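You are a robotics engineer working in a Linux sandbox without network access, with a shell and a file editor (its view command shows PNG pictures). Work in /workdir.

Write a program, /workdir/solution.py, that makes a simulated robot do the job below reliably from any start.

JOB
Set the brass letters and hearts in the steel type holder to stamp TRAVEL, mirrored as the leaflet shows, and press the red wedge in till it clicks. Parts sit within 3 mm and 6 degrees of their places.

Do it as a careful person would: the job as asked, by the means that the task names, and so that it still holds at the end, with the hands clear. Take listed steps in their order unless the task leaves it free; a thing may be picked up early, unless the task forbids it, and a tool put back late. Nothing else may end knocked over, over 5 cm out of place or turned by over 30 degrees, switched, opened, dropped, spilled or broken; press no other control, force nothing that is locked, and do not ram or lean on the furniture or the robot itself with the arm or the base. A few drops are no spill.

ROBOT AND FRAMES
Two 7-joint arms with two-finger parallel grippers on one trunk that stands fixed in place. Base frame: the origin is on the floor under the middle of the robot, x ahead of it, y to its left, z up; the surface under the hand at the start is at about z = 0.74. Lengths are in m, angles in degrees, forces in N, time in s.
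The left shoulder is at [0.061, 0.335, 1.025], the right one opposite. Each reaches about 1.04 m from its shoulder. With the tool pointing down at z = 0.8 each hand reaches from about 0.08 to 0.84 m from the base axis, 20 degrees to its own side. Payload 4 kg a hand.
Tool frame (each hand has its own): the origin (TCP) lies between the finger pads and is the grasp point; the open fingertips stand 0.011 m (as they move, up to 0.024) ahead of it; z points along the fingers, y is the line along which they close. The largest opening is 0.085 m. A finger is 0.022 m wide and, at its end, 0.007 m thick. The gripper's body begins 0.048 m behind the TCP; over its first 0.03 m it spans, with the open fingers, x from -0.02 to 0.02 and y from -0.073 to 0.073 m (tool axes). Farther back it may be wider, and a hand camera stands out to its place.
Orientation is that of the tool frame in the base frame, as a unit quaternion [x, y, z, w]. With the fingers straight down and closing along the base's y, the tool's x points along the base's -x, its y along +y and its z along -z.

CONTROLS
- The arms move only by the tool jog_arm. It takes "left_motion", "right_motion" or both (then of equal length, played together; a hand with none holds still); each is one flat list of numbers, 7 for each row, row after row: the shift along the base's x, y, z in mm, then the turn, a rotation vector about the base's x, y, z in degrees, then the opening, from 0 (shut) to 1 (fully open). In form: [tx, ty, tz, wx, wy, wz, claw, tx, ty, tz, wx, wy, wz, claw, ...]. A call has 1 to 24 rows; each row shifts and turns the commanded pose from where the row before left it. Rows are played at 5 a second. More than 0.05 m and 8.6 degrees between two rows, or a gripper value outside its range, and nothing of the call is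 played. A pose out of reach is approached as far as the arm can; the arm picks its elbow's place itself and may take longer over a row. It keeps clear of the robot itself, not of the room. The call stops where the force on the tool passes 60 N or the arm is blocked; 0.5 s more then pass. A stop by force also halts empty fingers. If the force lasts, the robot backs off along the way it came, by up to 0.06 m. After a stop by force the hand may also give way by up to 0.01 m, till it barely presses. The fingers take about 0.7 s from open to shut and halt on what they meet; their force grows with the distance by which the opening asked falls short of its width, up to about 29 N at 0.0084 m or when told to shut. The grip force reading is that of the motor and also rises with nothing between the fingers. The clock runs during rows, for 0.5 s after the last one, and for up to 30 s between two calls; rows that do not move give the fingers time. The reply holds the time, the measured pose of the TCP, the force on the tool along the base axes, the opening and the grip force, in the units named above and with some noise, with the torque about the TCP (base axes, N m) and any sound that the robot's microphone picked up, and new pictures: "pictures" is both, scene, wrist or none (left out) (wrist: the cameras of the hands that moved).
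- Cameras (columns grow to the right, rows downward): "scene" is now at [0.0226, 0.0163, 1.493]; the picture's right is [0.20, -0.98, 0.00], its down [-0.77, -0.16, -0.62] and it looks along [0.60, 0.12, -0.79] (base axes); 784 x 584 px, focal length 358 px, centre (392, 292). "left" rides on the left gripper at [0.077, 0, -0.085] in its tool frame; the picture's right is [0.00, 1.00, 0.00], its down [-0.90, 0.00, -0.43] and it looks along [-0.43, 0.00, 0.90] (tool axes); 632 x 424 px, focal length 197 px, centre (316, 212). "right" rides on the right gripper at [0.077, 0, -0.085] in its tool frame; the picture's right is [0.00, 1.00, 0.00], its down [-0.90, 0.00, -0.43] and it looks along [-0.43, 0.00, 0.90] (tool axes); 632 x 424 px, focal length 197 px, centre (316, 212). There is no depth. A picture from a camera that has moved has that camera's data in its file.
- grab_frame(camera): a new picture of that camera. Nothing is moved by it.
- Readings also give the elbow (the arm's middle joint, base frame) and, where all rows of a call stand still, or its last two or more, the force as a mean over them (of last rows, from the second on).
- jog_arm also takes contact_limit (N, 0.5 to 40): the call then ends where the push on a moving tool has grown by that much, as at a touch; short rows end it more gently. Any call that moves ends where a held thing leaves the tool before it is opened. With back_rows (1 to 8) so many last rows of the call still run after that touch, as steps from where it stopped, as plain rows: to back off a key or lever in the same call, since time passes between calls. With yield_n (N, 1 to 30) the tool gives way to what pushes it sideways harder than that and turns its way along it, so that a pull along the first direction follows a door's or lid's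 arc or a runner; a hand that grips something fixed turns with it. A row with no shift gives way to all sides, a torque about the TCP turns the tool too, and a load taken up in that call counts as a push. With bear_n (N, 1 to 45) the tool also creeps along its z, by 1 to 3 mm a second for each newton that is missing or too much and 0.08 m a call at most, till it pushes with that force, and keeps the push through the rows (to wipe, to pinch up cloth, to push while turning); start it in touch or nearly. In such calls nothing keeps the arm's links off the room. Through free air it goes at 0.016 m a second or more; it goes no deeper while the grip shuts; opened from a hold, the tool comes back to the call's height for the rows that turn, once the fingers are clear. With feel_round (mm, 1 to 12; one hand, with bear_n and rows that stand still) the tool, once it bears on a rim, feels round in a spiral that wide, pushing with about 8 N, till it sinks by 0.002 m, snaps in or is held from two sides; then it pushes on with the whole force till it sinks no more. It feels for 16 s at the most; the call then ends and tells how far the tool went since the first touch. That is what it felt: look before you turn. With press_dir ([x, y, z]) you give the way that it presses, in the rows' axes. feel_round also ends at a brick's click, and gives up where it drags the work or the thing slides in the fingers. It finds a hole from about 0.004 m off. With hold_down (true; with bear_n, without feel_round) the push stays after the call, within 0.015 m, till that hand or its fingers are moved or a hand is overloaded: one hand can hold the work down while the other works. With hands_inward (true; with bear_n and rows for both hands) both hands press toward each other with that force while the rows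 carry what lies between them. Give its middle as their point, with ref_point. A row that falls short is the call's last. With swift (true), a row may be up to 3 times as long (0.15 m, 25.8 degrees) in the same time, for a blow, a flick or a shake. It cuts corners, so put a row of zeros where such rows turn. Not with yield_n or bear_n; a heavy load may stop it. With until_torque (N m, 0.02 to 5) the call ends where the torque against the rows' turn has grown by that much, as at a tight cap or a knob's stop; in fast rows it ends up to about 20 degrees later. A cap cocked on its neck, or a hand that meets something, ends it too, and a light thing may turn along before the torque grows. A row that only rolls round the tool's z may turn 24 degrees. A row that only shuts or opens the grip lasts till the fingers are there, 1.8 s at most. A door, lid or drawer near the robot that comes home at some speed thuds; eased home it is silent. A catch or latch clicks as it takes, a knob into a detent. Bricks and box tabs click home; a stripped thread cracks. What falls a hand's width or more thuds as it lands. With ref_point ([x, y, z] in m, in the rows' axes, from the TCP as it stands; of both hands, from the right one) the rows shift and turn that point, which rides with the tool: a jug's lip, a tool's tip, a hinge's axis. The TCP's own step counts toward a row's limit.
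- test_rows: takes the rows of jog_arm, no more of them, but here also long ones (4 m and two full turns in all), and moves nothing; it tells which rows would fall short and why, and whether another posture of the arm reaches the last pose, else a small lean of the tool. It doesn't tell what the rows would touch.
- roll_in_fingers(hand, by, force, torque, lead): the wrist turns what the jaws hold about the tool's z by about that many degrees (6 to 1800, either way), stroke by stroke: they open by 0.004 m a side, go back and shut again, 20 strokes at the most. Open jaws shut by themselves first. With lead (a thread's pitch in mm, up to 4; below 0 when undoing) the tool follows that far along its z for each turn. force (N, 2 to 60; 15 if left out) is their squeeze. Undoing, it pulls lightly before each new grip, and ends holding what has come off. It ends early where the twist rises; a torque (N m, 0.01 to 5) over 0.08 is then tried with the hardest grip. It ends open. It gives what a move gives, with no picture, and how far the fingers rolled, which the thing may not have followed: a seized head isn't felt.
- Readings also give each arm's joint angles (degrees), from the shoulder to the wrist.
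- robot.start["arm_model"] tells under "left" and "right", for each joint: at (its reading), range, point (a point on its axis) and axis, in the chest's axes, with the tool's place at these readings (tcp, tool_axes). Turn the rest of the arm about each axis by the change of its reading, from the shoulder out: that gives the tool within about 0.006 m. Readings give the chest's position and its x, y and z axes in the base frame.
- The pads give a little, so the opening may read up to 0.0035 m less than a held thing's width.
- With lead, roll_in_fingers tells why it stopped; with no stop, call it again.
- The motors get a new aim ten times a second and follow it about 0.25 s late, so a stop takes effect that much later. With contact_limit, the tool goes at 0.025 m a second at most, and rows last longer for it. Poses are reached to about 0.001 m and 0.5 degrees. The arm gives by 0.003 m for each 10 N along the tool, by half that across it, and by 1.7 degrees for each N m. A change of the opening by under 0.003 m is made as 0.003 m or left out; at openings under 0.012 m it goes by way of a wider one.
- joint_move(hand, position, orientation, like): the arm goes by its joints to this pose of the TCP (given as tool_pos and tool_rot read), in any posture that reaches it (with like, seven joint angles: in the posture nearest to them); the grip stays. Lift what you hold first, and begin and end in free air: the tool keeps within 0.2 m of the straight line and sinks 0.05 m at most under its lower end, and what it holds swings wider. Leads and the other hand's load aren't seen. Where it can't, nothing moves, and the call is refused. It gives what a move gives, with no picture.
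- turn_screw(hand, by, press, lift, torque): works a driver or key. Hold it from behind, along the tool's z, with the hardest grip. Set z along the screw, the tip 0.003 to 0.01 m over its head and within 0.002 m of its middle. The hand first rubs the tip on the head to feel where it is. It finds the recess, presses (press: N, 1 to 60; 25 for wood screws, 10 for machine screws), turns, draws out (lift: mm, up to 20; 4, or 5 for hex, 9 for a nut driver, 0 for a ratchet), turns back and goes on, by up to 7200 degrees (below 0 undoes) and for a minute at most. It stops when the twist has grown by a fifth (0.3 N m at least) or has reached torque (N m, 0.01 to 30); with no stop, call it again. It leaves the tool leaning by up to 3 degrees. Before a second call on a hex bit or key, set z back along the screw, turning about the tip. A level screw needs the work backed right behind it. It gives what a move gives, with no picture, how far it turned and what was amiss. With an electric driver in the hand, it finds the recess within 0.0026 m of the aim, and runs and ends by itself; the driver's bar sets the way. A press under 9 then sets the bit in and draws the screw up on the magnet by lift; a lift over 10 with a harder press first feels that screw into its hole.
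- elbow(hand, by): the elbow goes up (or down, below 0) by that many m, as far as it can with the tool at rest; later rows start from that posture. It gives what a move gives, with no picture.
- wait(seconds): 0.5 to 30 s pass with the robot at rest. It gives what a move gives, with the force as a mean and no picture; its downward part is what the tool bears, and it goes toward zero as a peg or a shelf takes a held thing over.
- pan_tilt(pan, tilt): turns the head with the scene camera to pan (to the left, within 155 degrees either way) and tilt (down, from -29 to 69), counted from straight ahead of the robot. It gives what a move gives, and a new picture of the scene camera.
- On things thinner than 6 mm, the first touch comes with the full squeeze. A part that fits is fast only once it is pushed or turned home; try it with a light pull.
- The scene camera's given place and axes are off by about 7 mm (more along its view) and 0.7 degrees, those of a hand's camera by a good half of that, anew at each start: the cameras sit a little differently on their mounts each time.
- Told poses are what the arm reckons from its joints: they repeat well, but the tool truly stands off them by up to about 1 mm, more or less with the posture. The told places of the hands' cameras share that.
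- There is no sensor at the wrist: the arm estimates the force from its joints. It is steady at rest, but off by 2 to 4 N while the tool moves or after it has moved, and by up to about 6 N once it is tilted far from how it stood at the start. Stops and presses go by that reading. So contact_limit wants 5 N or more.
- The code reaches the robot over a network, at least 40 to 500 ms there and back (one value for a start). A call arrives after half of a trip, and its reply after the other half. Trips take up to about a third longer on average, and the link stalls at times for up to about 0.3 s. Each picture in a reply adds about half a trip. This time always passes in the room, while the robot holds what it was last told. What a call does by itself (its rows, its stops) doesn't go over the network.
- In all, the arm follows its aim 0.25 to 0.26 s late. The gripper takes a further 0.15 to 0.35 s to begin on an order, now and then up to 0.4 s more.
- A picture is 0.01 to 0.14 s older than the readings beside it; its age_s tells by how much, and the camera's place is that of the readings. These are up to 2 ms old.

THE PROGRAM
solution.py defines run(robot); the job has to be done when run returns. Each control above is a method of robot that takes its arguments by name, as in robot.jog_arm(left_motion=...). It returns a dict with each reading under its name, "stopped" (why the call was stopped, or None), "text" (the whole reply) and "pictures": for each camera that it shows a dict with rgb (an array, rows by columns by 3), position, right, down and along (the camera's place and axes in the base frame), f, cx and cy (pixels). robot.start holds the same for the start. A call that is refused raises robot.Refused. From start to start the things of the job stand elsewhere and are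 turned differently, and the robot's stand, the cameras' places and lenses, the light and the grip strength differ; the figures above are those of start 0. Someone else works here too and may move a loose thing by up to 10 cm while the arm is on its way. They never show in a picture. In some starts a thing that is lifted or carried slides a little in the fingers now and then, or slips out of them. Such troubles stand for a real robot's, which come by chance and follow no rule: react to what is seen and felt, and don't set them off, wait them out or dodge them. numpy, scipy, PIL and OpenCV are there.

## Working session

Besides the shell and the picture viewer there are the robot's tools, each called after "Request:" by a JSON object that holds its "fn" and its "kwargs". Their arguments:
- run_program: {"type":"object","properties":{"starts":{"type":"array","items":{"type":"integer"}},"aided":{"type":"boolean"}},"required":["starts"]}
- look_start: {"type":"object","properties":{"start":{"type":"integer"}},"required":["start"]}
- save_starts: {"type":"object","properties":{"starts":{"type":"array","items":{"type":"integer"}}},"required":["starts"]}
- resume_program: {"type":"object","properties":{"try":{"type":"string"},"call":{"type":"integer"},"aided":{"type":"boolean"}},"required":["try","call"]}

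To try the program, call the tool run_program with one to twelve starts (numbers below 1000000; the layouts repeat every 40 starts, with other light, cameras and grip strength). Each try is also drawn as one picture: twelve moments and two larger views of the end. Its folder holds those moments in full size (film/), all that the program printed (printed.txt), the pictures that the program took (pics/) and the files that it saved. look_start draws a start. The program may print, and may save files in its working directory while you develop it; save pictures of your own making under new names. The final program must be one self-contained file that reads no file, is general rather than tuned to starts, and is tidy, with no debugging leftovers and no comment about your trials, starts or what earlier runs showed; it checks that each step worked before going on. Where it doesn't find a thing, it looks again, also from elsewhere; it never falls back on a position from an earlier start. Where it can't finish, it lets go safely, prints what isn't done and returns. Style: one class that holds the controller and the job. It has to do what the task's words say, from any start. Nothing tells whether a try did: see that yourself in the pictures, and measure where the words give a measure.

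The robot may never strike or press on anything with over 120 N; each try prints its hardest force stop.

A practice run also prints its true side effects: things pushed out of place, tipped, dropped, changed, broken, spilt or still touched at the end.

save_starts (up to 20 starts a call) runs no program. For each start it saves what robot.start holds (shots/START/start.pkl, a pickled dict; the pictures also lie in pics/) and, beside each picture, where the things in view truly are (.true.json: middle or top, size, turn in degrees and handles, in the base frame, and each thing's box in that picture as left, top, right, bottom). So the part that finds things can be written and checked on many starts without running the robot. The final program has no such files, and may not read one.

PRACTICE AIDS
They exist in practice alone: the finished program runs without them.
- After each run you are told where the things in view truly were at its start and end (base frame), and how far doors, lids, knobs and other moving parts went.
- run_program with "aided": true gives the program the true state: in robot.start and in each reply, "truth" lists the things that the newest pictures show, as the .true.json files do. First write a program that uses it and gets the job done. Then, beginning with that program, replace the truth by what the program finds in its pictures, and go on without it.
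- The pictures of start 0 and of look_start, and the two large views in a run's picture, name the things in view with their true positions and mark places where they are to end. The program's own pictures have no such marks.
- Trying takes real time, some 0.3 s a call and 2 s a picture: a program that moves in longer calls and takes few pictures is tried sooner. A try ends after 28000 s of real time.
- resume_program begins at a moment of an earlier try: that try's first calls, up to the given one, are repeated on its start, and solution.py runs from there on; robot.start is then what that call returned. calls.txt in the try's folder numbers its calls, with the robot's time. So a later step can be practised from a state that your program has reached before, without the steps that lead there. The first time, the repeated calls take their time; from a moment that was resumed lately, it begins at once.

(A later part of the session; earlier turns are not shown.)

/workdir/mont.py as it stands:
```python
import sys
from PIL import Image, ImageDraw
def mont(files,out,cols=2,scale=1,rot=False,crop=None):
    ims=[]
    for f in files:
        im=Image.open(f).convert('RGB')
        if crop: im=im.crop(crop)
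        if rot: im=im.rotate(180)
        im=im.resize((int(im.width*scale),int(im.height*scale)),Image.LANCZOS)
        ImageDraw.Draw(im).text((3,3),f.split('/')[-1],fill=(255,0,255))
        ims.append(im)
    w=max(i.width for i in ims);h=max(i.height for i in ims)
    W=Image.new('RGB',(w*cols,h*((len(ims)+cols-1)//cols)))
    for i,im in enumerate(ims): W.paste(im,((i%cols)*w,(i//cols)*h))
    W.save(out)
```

View /workdir/tmp/a.png

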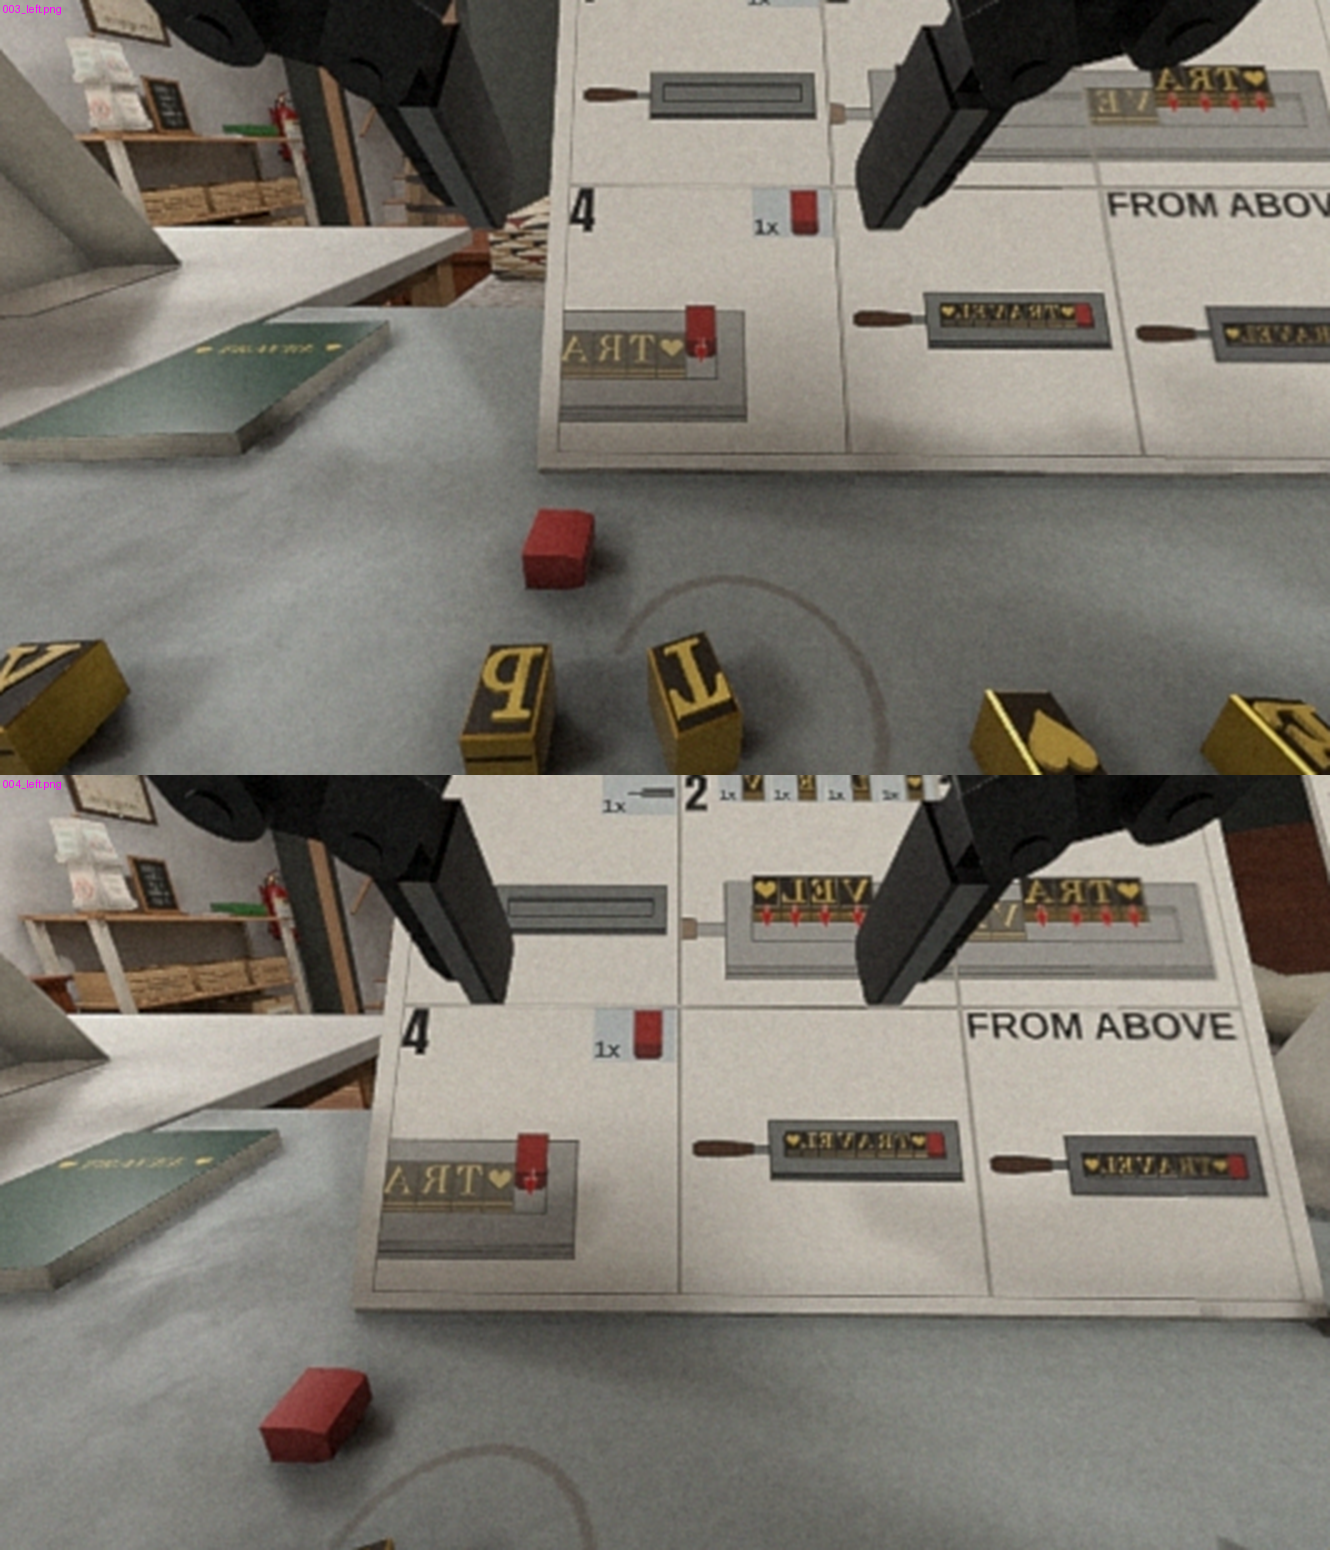

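View /workdir/tmp/b.png

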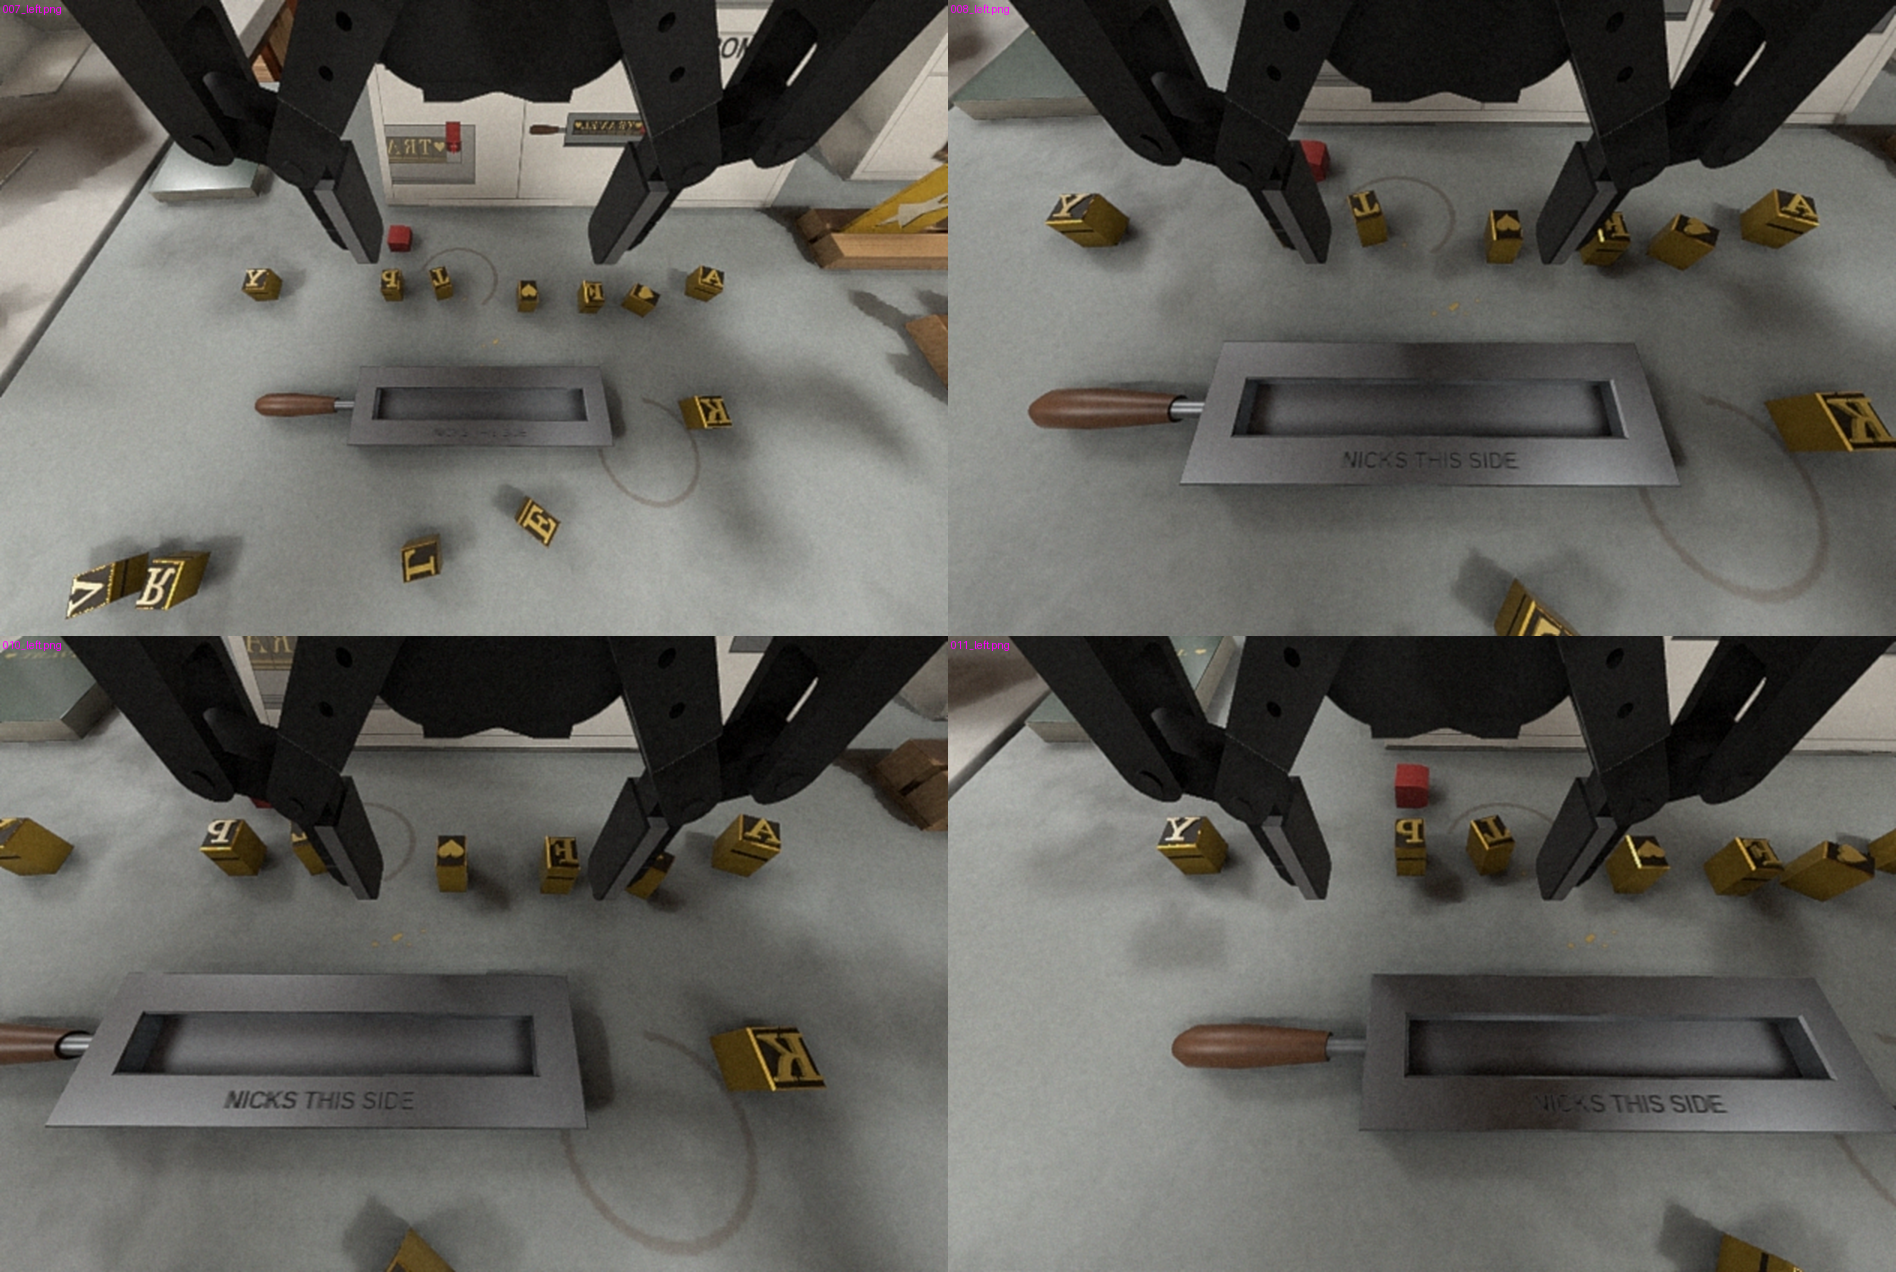

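```bash
cd /workdir; python3 -c "
from mont import *
d='runs/004_start1/pics/'
mont([d+'%03d_left.png'%i for i in (12,14,15,17)],'tmp/a.png',2,4,True,(200,60,430,270))
mont([d+'%03d_left.png'%i for i in (18,20)],'tmp/b.png',1,2.5,True,(50,0,582,260))
"
```

```text
(no output)
```

View /workdir/tmp/a.png

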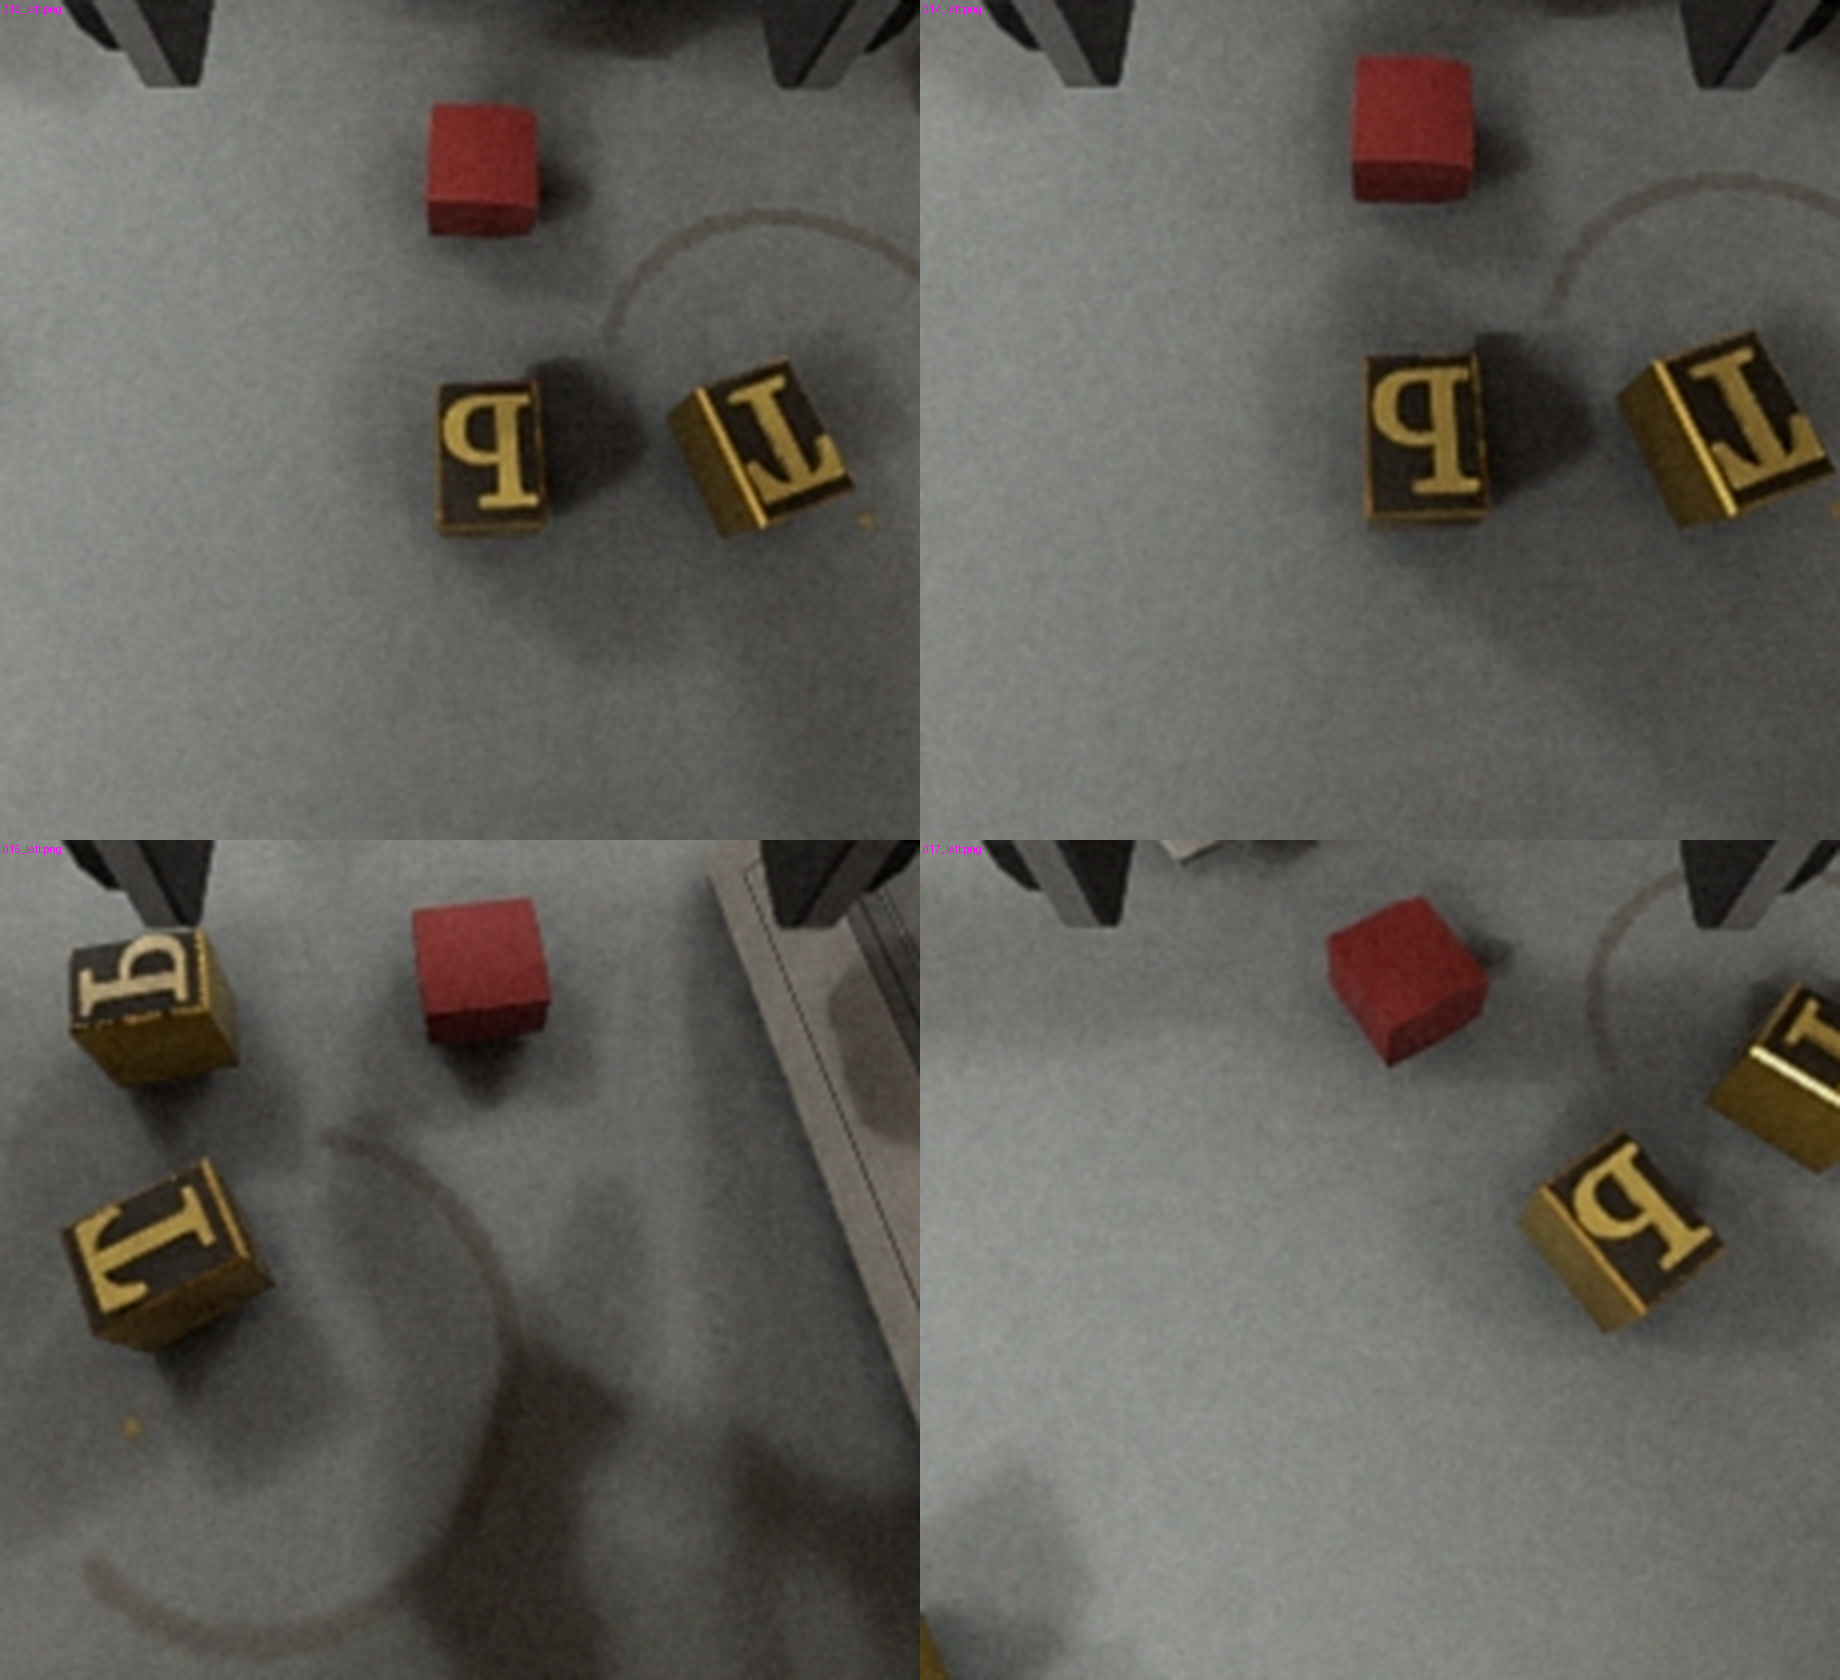

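View /workdir/tmp/b.png

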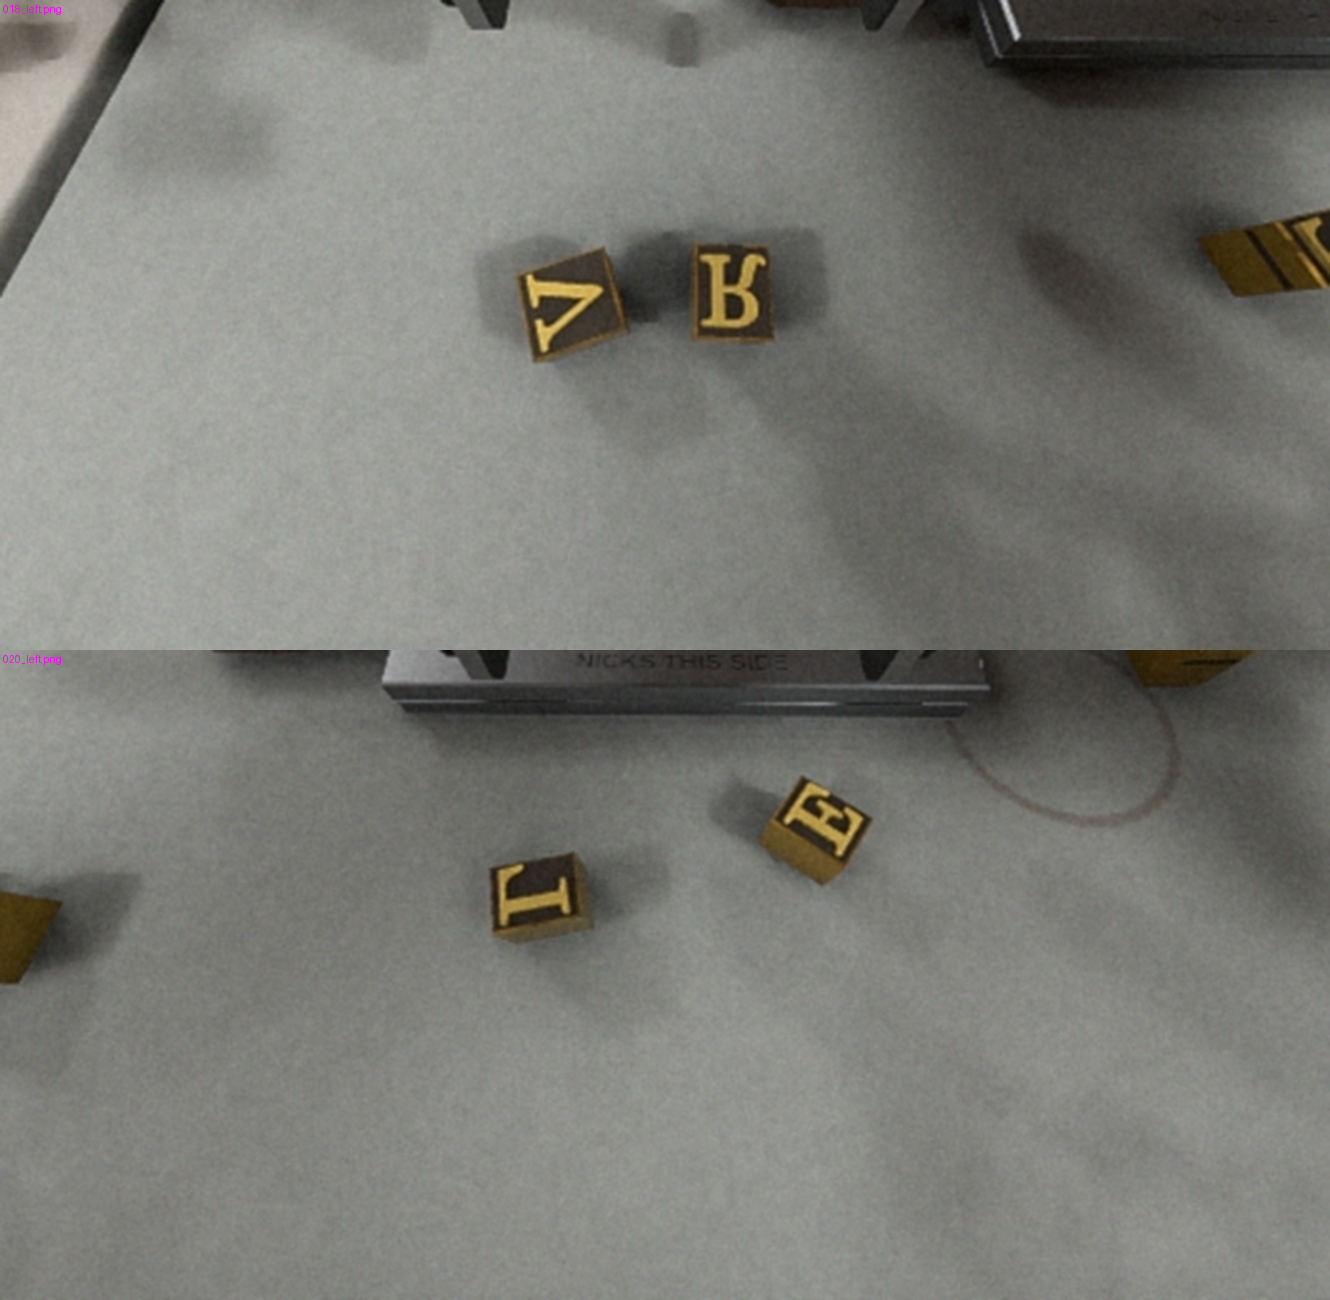

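```bash
cd /workdir; cat > vis.py <<'E'
import json,numpy as np,cv2
from PIL import Image
def load(path):
    c=json.load(open(path+'.json'))
    for k in('position','right','down','along'): c[k]=np.array(c[k])
    c['rgb']=np.array(Image.open(path+'.png').convert('RGB'))
    return c
def proj(c,P):
    d=np.asarray(P)-c['position']; z=d@c['along']
    return np.stack([c['cx']+c['f']*(d@c['right'])/z,c['cy']+c['f']*(d@c['down'])/z],-1)
def rect(c,cx,cy,z,w,h,res,off=-0.5):
    # picture seen as from the robot: up=+x, left=+y
    v,u=np.mgrid[0:int(h/res),0:int(w/res)]
    P=np.stack([cx+h/2-(v+.5)*res,cy+w/2-(u+.5)*res,np.full(u.shape,z)],-1)
    uv=(proj(c,P)+off).astype(np.float32)
    return cv2.remap(c['rgb'],uv[...,0],uv[...,1],cv2.INTER_CUBIC)
E
python3 -c "
from vis import *
d='runs/004_start1/pics/'
ims=[]
for i in (7,8,10,11):
    im=rect(load(d+'%03d_left'%i),0.56,0.118,0.7585,0.3,0.07,0.0002).copy()
    for k in range(0,1500,50): cv2.line(im,(k,0),(k,8 if k%250 else 20),(255,0,255),1)
    for k in range(25,350,50): cv2.line(im,(0,k),(10,k),(255,0,255),1)
    ims.append(im)
Image.fromarray(np.vstack(ims)).save('tmp/a.png')
"; fc-list | grep -i -E "serif|times" | head; python3 -c "import matplotlib; print(matplotlib.__version__)"; pip list 2>/dev/null | head -40
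```

```text
bash: fc-list: command not found
Traceback (most recent call last):
  File "<string>", line 1, in <module>
    import matplotlib; print(matplotlib.__version__)
    ^^^^^^^^^^^^^^^^^
ModuleNotFoundError: No module named 'matplotlib'
```

View /workdir/tmp/a.png

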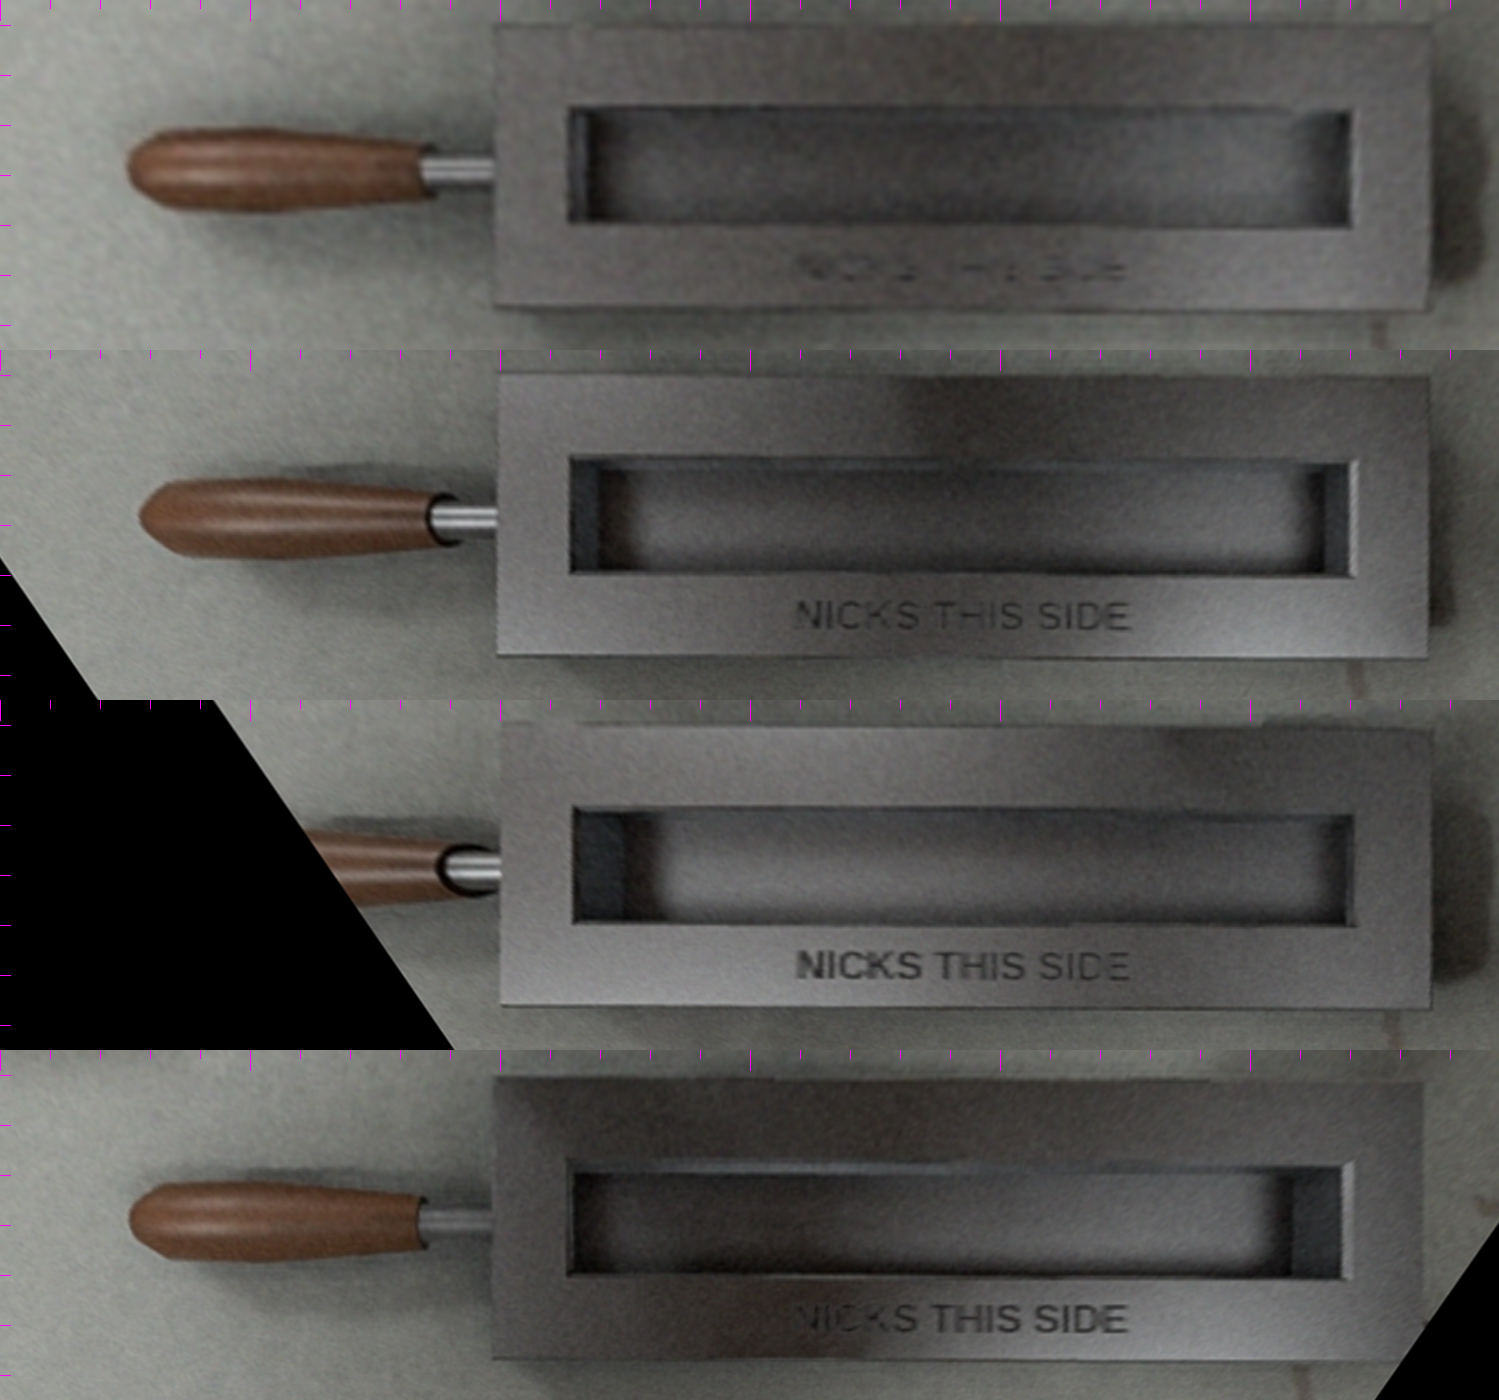

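```bash
cd /workdir; cat > base.py <<'E'
import numpy as np, pickle
from scipy.spatial.transform import Rotation as Rot
DOWN=np.array([[-1.,0,0],[0,1,0],[0,0,-1]])
def rz(d): return Rot.from_euler('z',d,degrees=True).as_matrix()
def ry(d): return Rot.from_euler('y',d,degrees=True).as_matrix()
def rx(d): return Rot.from_euler('x',d,degrees=True).as_matrix()
class B:
    def __init__(s,robot):
        s.r=robot; s.last=robot.start; s.n=0
        s.claw={h:robot.start[h+'_finger_gap']/0.085 for h in('left','right')}
        s.claw={h:min(1,max(0,v)) for h,v in s.claw.items()}
        s.cmd={h:s.pose(h) for h in('left','right')}
        s.truth=robot.start.get('truth')
    def pose(s,h): return np.array(s.last[h+'_tool_pos']),Rot.from_quat(s.last[h+'_tool_rot']).as_matrix()
    def move(s,h,p=None,R=None,claw=None,step=45,pic=None,d=None,still=0,tag='',**kw):
        p0,R0=s.cmd[h]
        p=p0 if p is None else np.array(p); R=R0 if R is None else R
        if d is not None: p=p+np.array(d)/1000
        if claw is not None: s.claw[h]=claw
        d=(p-p0)*1000; w=Rot.from_matrix(R@R0.T).as_rotvec(degrees=True)
        n=int(max(1,np.ceil(np.linalg.norm(d)/step),np.ceil(np.linalg.norm(w)/8.3)))
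        rows=[[*(d/n),*(w/n),s.claw[h]]]*n+[[0]*6+[s.claw[h]]]*still
        s.cmd[h]=(p,R)
        while rows:
            k,rows=rows[:24],rows[24:]
            if pic and not rows: kw['pictures']=pic
            s.last=s.r.jog_arm(**{h+'_motion':[float(v) for r in k for v in r]},**kw)
            if s.last.get('truth'): s.truth=s.last['truth']
            if s.last['stopped']:
                print('STOP',s.last['stopped']); s.cmd[h]=s.pose(h); break
        p1,R1=s.pose(h)
        std=('time_s','left_','right_','chest','head','left j','right j')
        extra=[l for l in s.last['text'].split('\n') if not l.startswith(std)]
        print(tag,h[0],'t',s.last['time_s'],'p',np.round(p1*1000,1),'err',np.round((p1-p)*1000,1),np.round(Rot.from_matrix(R1@R.T).as_rotvec(degrees=True),1),'F',s.last[h+'_contact_force'],'gap',s.last[h+'_finger_gap'],s.last[h+'_grasp_force'],'j7',s.last[h+'_joint angles'][6],extra or '')
        return s.last
    def thing(s,name,k=0):
        return [t for t in s.truth if name in t['name']][k]
    def show(s,*names):
        for t in s.truth:
            if any(n in t['name'] for n in names): print('   ',{k:v for k,v in t.items() if k not in('box','size')})
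E
cat > ex1.py <<'E'
def run(robot):
    b=B(robot); L='left'
    b.move('right',[0.40,-0.35,1.05],DOWN)
    b.move(L,[0.40,0.15,0.80],rz(90)@DOWN,claw=0.26,pic='wrist')
    b.move(L,still=2,tag='still')
    b.move(L,still=2,tag='still')
    b.move(L,d=[0,0,-25],still=2)
    b.move(L,d=[0,0,-25],step=1.5,contact_limit=5,tag='table')
    print(b.last.keys())
    b.move(L,still=2,tag='still')
    b.move(L,d=[0,0,1],still=2)
    b.move(L,d=[0,0,1],still=2)
    b.move(L,d=[0,0,1],still=2)
    b.move(L,d=[0,0,40],still=2)
    b.move(L,[0.56,0.08,0.80],claw=0.4,still=2,pic='wrist')
    b.move(L,[0.56,0.08,0.79],claw=0.3,still=2,pic='wrist')
    b.move(L,d=[0,0,-25],step=1.5,contact_limit=5,tag='rim')
    b.move(L,still=2,tag='still')
    b.move(L,d=[0,0,1],still=2)
    b.move(L,d=[0,0,1],still=2)
    b.move(L,[0.56,0.08,0.79],claw=0,still=4,pic='wrist')
    b.move(L,d=[0,0,-30],step=1.5,contact_limit=5,tag='floor')
    b.move(L,still=2,tag='still')
    b.move(L,d=[0,0,1],still=2)
    b.move(L,d=[0,0,1],still=2)
    b.move(L,d=[0,0,1],still=2,pic='wrist')
    for i in range(9):
        b.move(L,d=[1.5,0,0],still=2,tag='side')
    b.move(L,d=[-8,0,0],still=2,pic='wrist')
    b.show('holder')
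    b.move(L,d=[0,0,50],still=2,pic='wrist')
E
cat base.py ex1.py > solution.py
```

```text
(no output)
```

Request:
{"fn": "run_program", "kwargs": {"starts": [1], "aided": true}}

```text
start 1: the program ran to its end; ended at 63 s after 34 calls; force stops 0; side effects: none; picture: runs/005_start1/film.png
truly, at the start (base frame, m): brass heart middle [0.656, 0.037, 0.752], turned 90.0 degrees; letter l type middle [0.467, 0.117, 0.752], turned -168.0 degrees; letter e type middle [0.487, 0.043, 0.752], turned 145.0 degrees; letter v type middle [0.453, 0.307, 0.752], turned 18.0 degrees; letter a type middle [0.67, -0.129, 0.752], turned -113.0 degrees; letter r type middle [0.456, 0.268, 0.752], turned 89.0 degrees; letter t type middle [0.669, 0.115, 0.752], turned 109.0 degrees; brass heart middle [0.653, -0.065, 0.752], turned -34.0 degrees; locking wedge middle [0.724, 0.16, 0.748], turned -92.0 degrees; letter y type middle [0.667, 0.28, 0.752], turned -86.0 degrees; birthday candle middle [0.625, 0.54, 0.785], turned 180.0 degrees; letter p type middle [0.667, 0.16, 0.752], turned -88.0 degrees; heart figure middle [0.52, 0.55, 0.769], turned -90.0 degrees; corner post middle [0.55, -0.33, 0.798], turned -90.0 degrees; steel type holder middle [0.56, 0.118, 0.749], turned -90.0 degrees; birthday candle middle [0.625, 0.579, 0.785], turned 180.0 degrees
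truly, at the end (base frame, m): brass heart middle [0.656, 0.037, 0.752], turned 90.0 degrees; letter l type middle [0.467, 0.117, 0.752], turned -168.0 degrees; letter e type middle [0.487, 0.043, 0.752], turned 145.0 degrees; letter v type middle [0.453, 0.307, 0.752], turned 18.0 degrees; letter a type middle [0.67, -0.129, 0.752], turned -113.0 degrees; letter r type middle [0.456, 0.268, 0.752], turned 89.0 degrees; letter t type middle [0.669, 0.115, 0.752], turned 109.0 degrees; brass heart middle [0.653, -0.065, 0.752], turned -34.0 degrees; locking wedge middle [0.724, 0.16, 0.748], turned -92.0 degrees; steel type holder middle [0.566, 0.118, 0.749], turned -90.0 degrees; letter p type middle [0.667, 0.16, 0.752], turned -88.0 degrees; letter f type middle [0.655, -0.02, 0.752], turned -93.0 degrees; letter k type middle [0.555, -0.09, 0.752], turned -88.0 degrees; letter y type middle [0.667, 0.28, 0.752], turned -86.0 degrees; corner post middle [0.55, -0.33, 0.798], turned -90.0 degrees; corner post middle [0.55, -0.39, 0.798], turned -90.0 degrees
0.   79.6 783. ] err [-0.2 -0.1  0.2] [0. 0. 0.] F [0.4, 0.8, 1.0] gap 0.0255 0.1 j7 50.4 
 l t 32.5 p [560.1  79.6 784.1] err [-0.1 -0.1  0.3] [0. 0. 0.] F [0.6, 0.7, 0.9] gap 0.0255 0.1 j7 50.4 
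 l t 34.5 p [559.6  80.  790. ] err [-0.4  0.   0. ] [0. 0. 0.] F [0.0, 0.7, 0.6] gap 0.0 36.0 j7 50.5 
STOP stopped in row 15 (left hand): the force on the tool changed by as much as was asked; the commanded pose now lies on the row's line, as far along as the tool got
floor l t 38.7 p [560.   79.9 773.2] err [ 0.  -0.1 13.2] [0. 0. 0.] F [0.5, 0.2, 2.3] gap 0.0 34.8 j7 50.1 ["stopped in row 15 (left hand): the force on the tool changed by as much as was asked; the commanded pose now lies on the row's line, as far along as the tool got"]
still l t 40.2 p [560.   79.9 773.2] err [0. 0. 0.] [0. 0. 0.] F [0.5, 0.4, 1.8] gap 0.0 35.2 j7 50.1 
 l t 41.8 p [559.6  79.7 774.6] err [-0.4 -0.2  0.4] [ 0.1 -0.1 -0. ] F [1.6, -0.1, 1.9] gap 0.0 36.3 j7 50.1 
 l t 43.3 p [559.4  79.7 775.4] err [-0.6 -0.2  0.2] [0. 0. 0.] F [0.3, 0.0, 1.7] gap 0.0 36.5 j7 50.1 
 l t 44.8 p [559.5  79.6 776.7] err [-0.5 -0.3  0.5] [0. 0. 0.] F [0.8, -0.1, 1.9] gap 0.0 36.2 j7 50.2 
side l t 46.6 p [560.5  79.9 776.4] err [-1.   0.   0.2] [0. 0. 0.] F [0.6, 0.0, 1.6] gap 0.0 36.1 j7 50.2 
side l t 48.2 p [562.9  79.9 776. ] err [-0.1  0.  -0.2] [0. 0. 0.] F [0.4, 0.1, 1.6] gap 0.0 35.7 j7 50.4 
side l t 49.7 p [563.8  80.2 776.1] err [-0.7  0.3 -0.1] [0. 0. 0.] F [0.3, 0.2, 1.6] gap 0.0 36.0 j7 50.5 
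side l t 51.3 p [565.1  80.2 776.1] err [-0.9  0.3 -0.1] [0. 0. 0.] F [-0.4, 0.5, 1.5] gap 0.0 36.0 j7 50.6 
side l t 52.8 p [565.3  80.2 776.1] err [-2.2  0.3 -0.1] [ 0.1  0.2 -0.2] F [-3.5, 0.5, 2.4] gap 0.0 36.1 j7 50.8 
side l t 54.4 p [565.8  79.9 776.3] err [-3.2  0.   0.1] [ 0.   0.3 -0.2] F [-3.9, 0.2, 2.4] gap 0.0 36.2 j7 50.9 
side l t 55.9 p [567.9  80.  776.2] err [-2.6  0.1  0. ] [0.  0.3 0. ] F [-3.8, 0.2, 2.0] gap 0.0 35.7 j7 51.0 
side l t 57.4 p [570.2  79.8 776.5] err [-1.8 -0.1  0.3] [-0.   0.2  0. ] F [-3.5, 0.4, 2.4] gap 0.0 36.2 j7 51.2 
side l t 59.0 p [571.8  79.7 776.4] err [-1.7 -0.2  0.2] [-0.   0.2  0. ] F [-3.6, 0.5, 1.9] gap 0.0 36.3 j7 51.2 
 l t 60.5 p [564.6  80.1 775.9] err [-0.9  0.2 -0.3] [0. 0. 0.] F [0.5, 0.1, 0.6] gap 0.0 36.3 j7 50.6 
    {'name': 'steel type holder', 'centre': [0.566, 0.118, 0.749], 'yaw': -90.0, 'tilt': 0, 'foot_top_z': [0.74, 0.758]}
 l t 62.5 p [565.3  80.2 826.3] err [-0.2  0.3  0.1] [0. 0. 0.] F [-0.1, 0.0, 0.1] gap 0.0 36.4 j7 51.6
```

```bash
cd /workdir; head -22 runs/005_start1/printed.txt | cut -c1-330; ls runs/005_start1/pics | grep png | tr '\n' ' '
```

```text
 r t 1.9 p [ 400.  -350.1 1050. ] err [ 0.  -0.1  0. ] [ 0.2 -0.1  0. ] F [0.8, -0.1, -0.6] gap 0.0852 0.1 j7 175.7 
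 l t 5.2 p [398.6 150.6 800.4] err [-1.4  0.6  0.4] [ 0.2 -0.  -0.2] F [1.2, 0.4, 0.6] gap 0.0225 0.0 j7 44.6 
still l t 6.9 p [398.9 150.5 800.4] err [-1.1  0.5  0.4] [ 0.2 -0.   0. ] F [1.3, 0.2, 0.3] gap 0.0225 0.1 j7 44.6 
still l t 8.4 p [398.9 150.5 800.4] err [-1.1  0.5  0.4] [ 0.2 -0.   0. ] F [1.3, 0.3, 0.3] gap 0.0225 0.1 j7 44.6 
 l t 10.0 p [399.5 150.1 775.3] err [-0.5  0.1  0.3] [ 0.2 -0.   0. ] F [0.7, -0.5, 1.7] gap 0.0225 0.1 j7 43.0 
STOP stopped in row 11 (left hand): the force on the tool changed by as much as was asked; the commanded pose now lies on the row's line, as far along as the tool got
table l t 13.1 p [399.5 150.4 764. ] err [-0.5  0.4 14. ] [ 0.2 -0.   0. ] F [-0.1, 0.8, 0.9] gap 0.0225 0.0 j7 42.4 ["stopped in row 11 (left hand): the force on the tool changed by as much as was asked; the commanded pose now lies on the row's line, as far along as the tool got"]
dict_keys(['stopped', 'text', 'time_s', 'left_tool_pos', 'left_tool_rot', 'left_contact_force', 'left_wrist_torque', 'left_finger_gap', 'left_grasp_force', 'left_joint angles', 'left_elbow', 'right_tool_pos', 'right_tool_rot', 'right_contact_force', 'right_wrist_torque', 'right_finger_gap', 'right_grasp_force', 'right_joint angl
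still l t 14.7 p [399.6 150.3 764. ] err [ 0.1 -0.1  0. ] [0. 0. 0.] F [0.0, 0.6, 0.5] gap 0.0225 0.1 j7 42.4 
 l t 16.2 p [399.6 150.3 765.1] err [ 0.1 -0.1  0.1] [0. 0. 0.] F [0.0, 0.7, 0.3] gap 0.0225 0.1 j7 42.4 
 l t 17.8 p [399.4 150.1 766.1] err [-0.1 -0.3  0.1] [0. 0. 0.] F [0.0, 0.5, 0.6] gap 0.0225 0.1 j7 42.5 
 l t 19.3 p [399.6 150.4 767.2] err [0.1 0.  0.2] [0. 0. 0.] F [-0.2, 0.2, 0.1] gap 0.0225 0.0 j7 42.5 
 l t 20.8 p [399.7 149.9 807.2] err [ 0.2 -0.5  0.2] [0. 0. 0.] F [-0.3, -0.2, 0.1] gap 0.0225 0.0 j7 44.7 
 l t 22.9 p [559.9  79.7 799.7] err [-0.1 -0.3 -0.3] [0. 0. 0.] F [1.2, 0.9, 1.5] gap 0.0345 0.0 j7 50.7 
 l t 24.7 p [559.9  79.6 789.7] err [-0.1 -0.4 -0.3] [0. 0. 0.] F [0.9, 1.4, 2.0] gap 0.0255 0.1 j7 50.5 
STOP stopped in row 9 (left hand): the force on the tool changed by as much as was asked; the commanded pose now lies on the row's line, as far along as the tool got
rim l t 27.7 p [560.2  79.7 781.8] err [ 0.2 -0.3 16.8] [0. 0. 0.] F [-0.3, 1.0, 1.7] gap 0.0255 0.0 j7 50.3 ["stopped in row 9 (left hand): the force on the tool changed by as much as was asked; the commanded pose now lies on the row's line, as far along as the tool got"]
still l t 29.3 p [560.1  79.7 781.8] err [-0.1  0.   0. ] [0. 0. 0.] F [0.0, 0.9, 1.1] gap 0.0255 0.1 j7 50.3 
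 l t 31.0 p [560.   79.6 783. ] err [-0.2 -0.1  0.2] [0. 0. 0.] F [0.4, 0.8, 1.0] gap 0.0255 0.1 j7 50.4 
 l t 32.5 p [560.1  79.6 784.1] err [-0.1 -0.1  0.3] [0. 0. 0.] F [0.6, 0.7, 0.9] gap 0.0255 0.1 j7 50.4 
 l t 34.5 p [559.6  80.  790. ] err [-0.4  0.   0. ] [0. 0. 0.] F [0.0, 0.7, 0.6] gap 0.0 36.0 j7 50.5 
STOP stopped in row 15 (left hand): the force on the tool changed by as much as was asked; the commanded pose now lies on the row's line, as far along as the tool got
000_left.png 000_right.png 000_scene.png 002_left.png 015_left.png 016_left.png 023_left.png 029_left.png 042_left.png 043_left.png 
```

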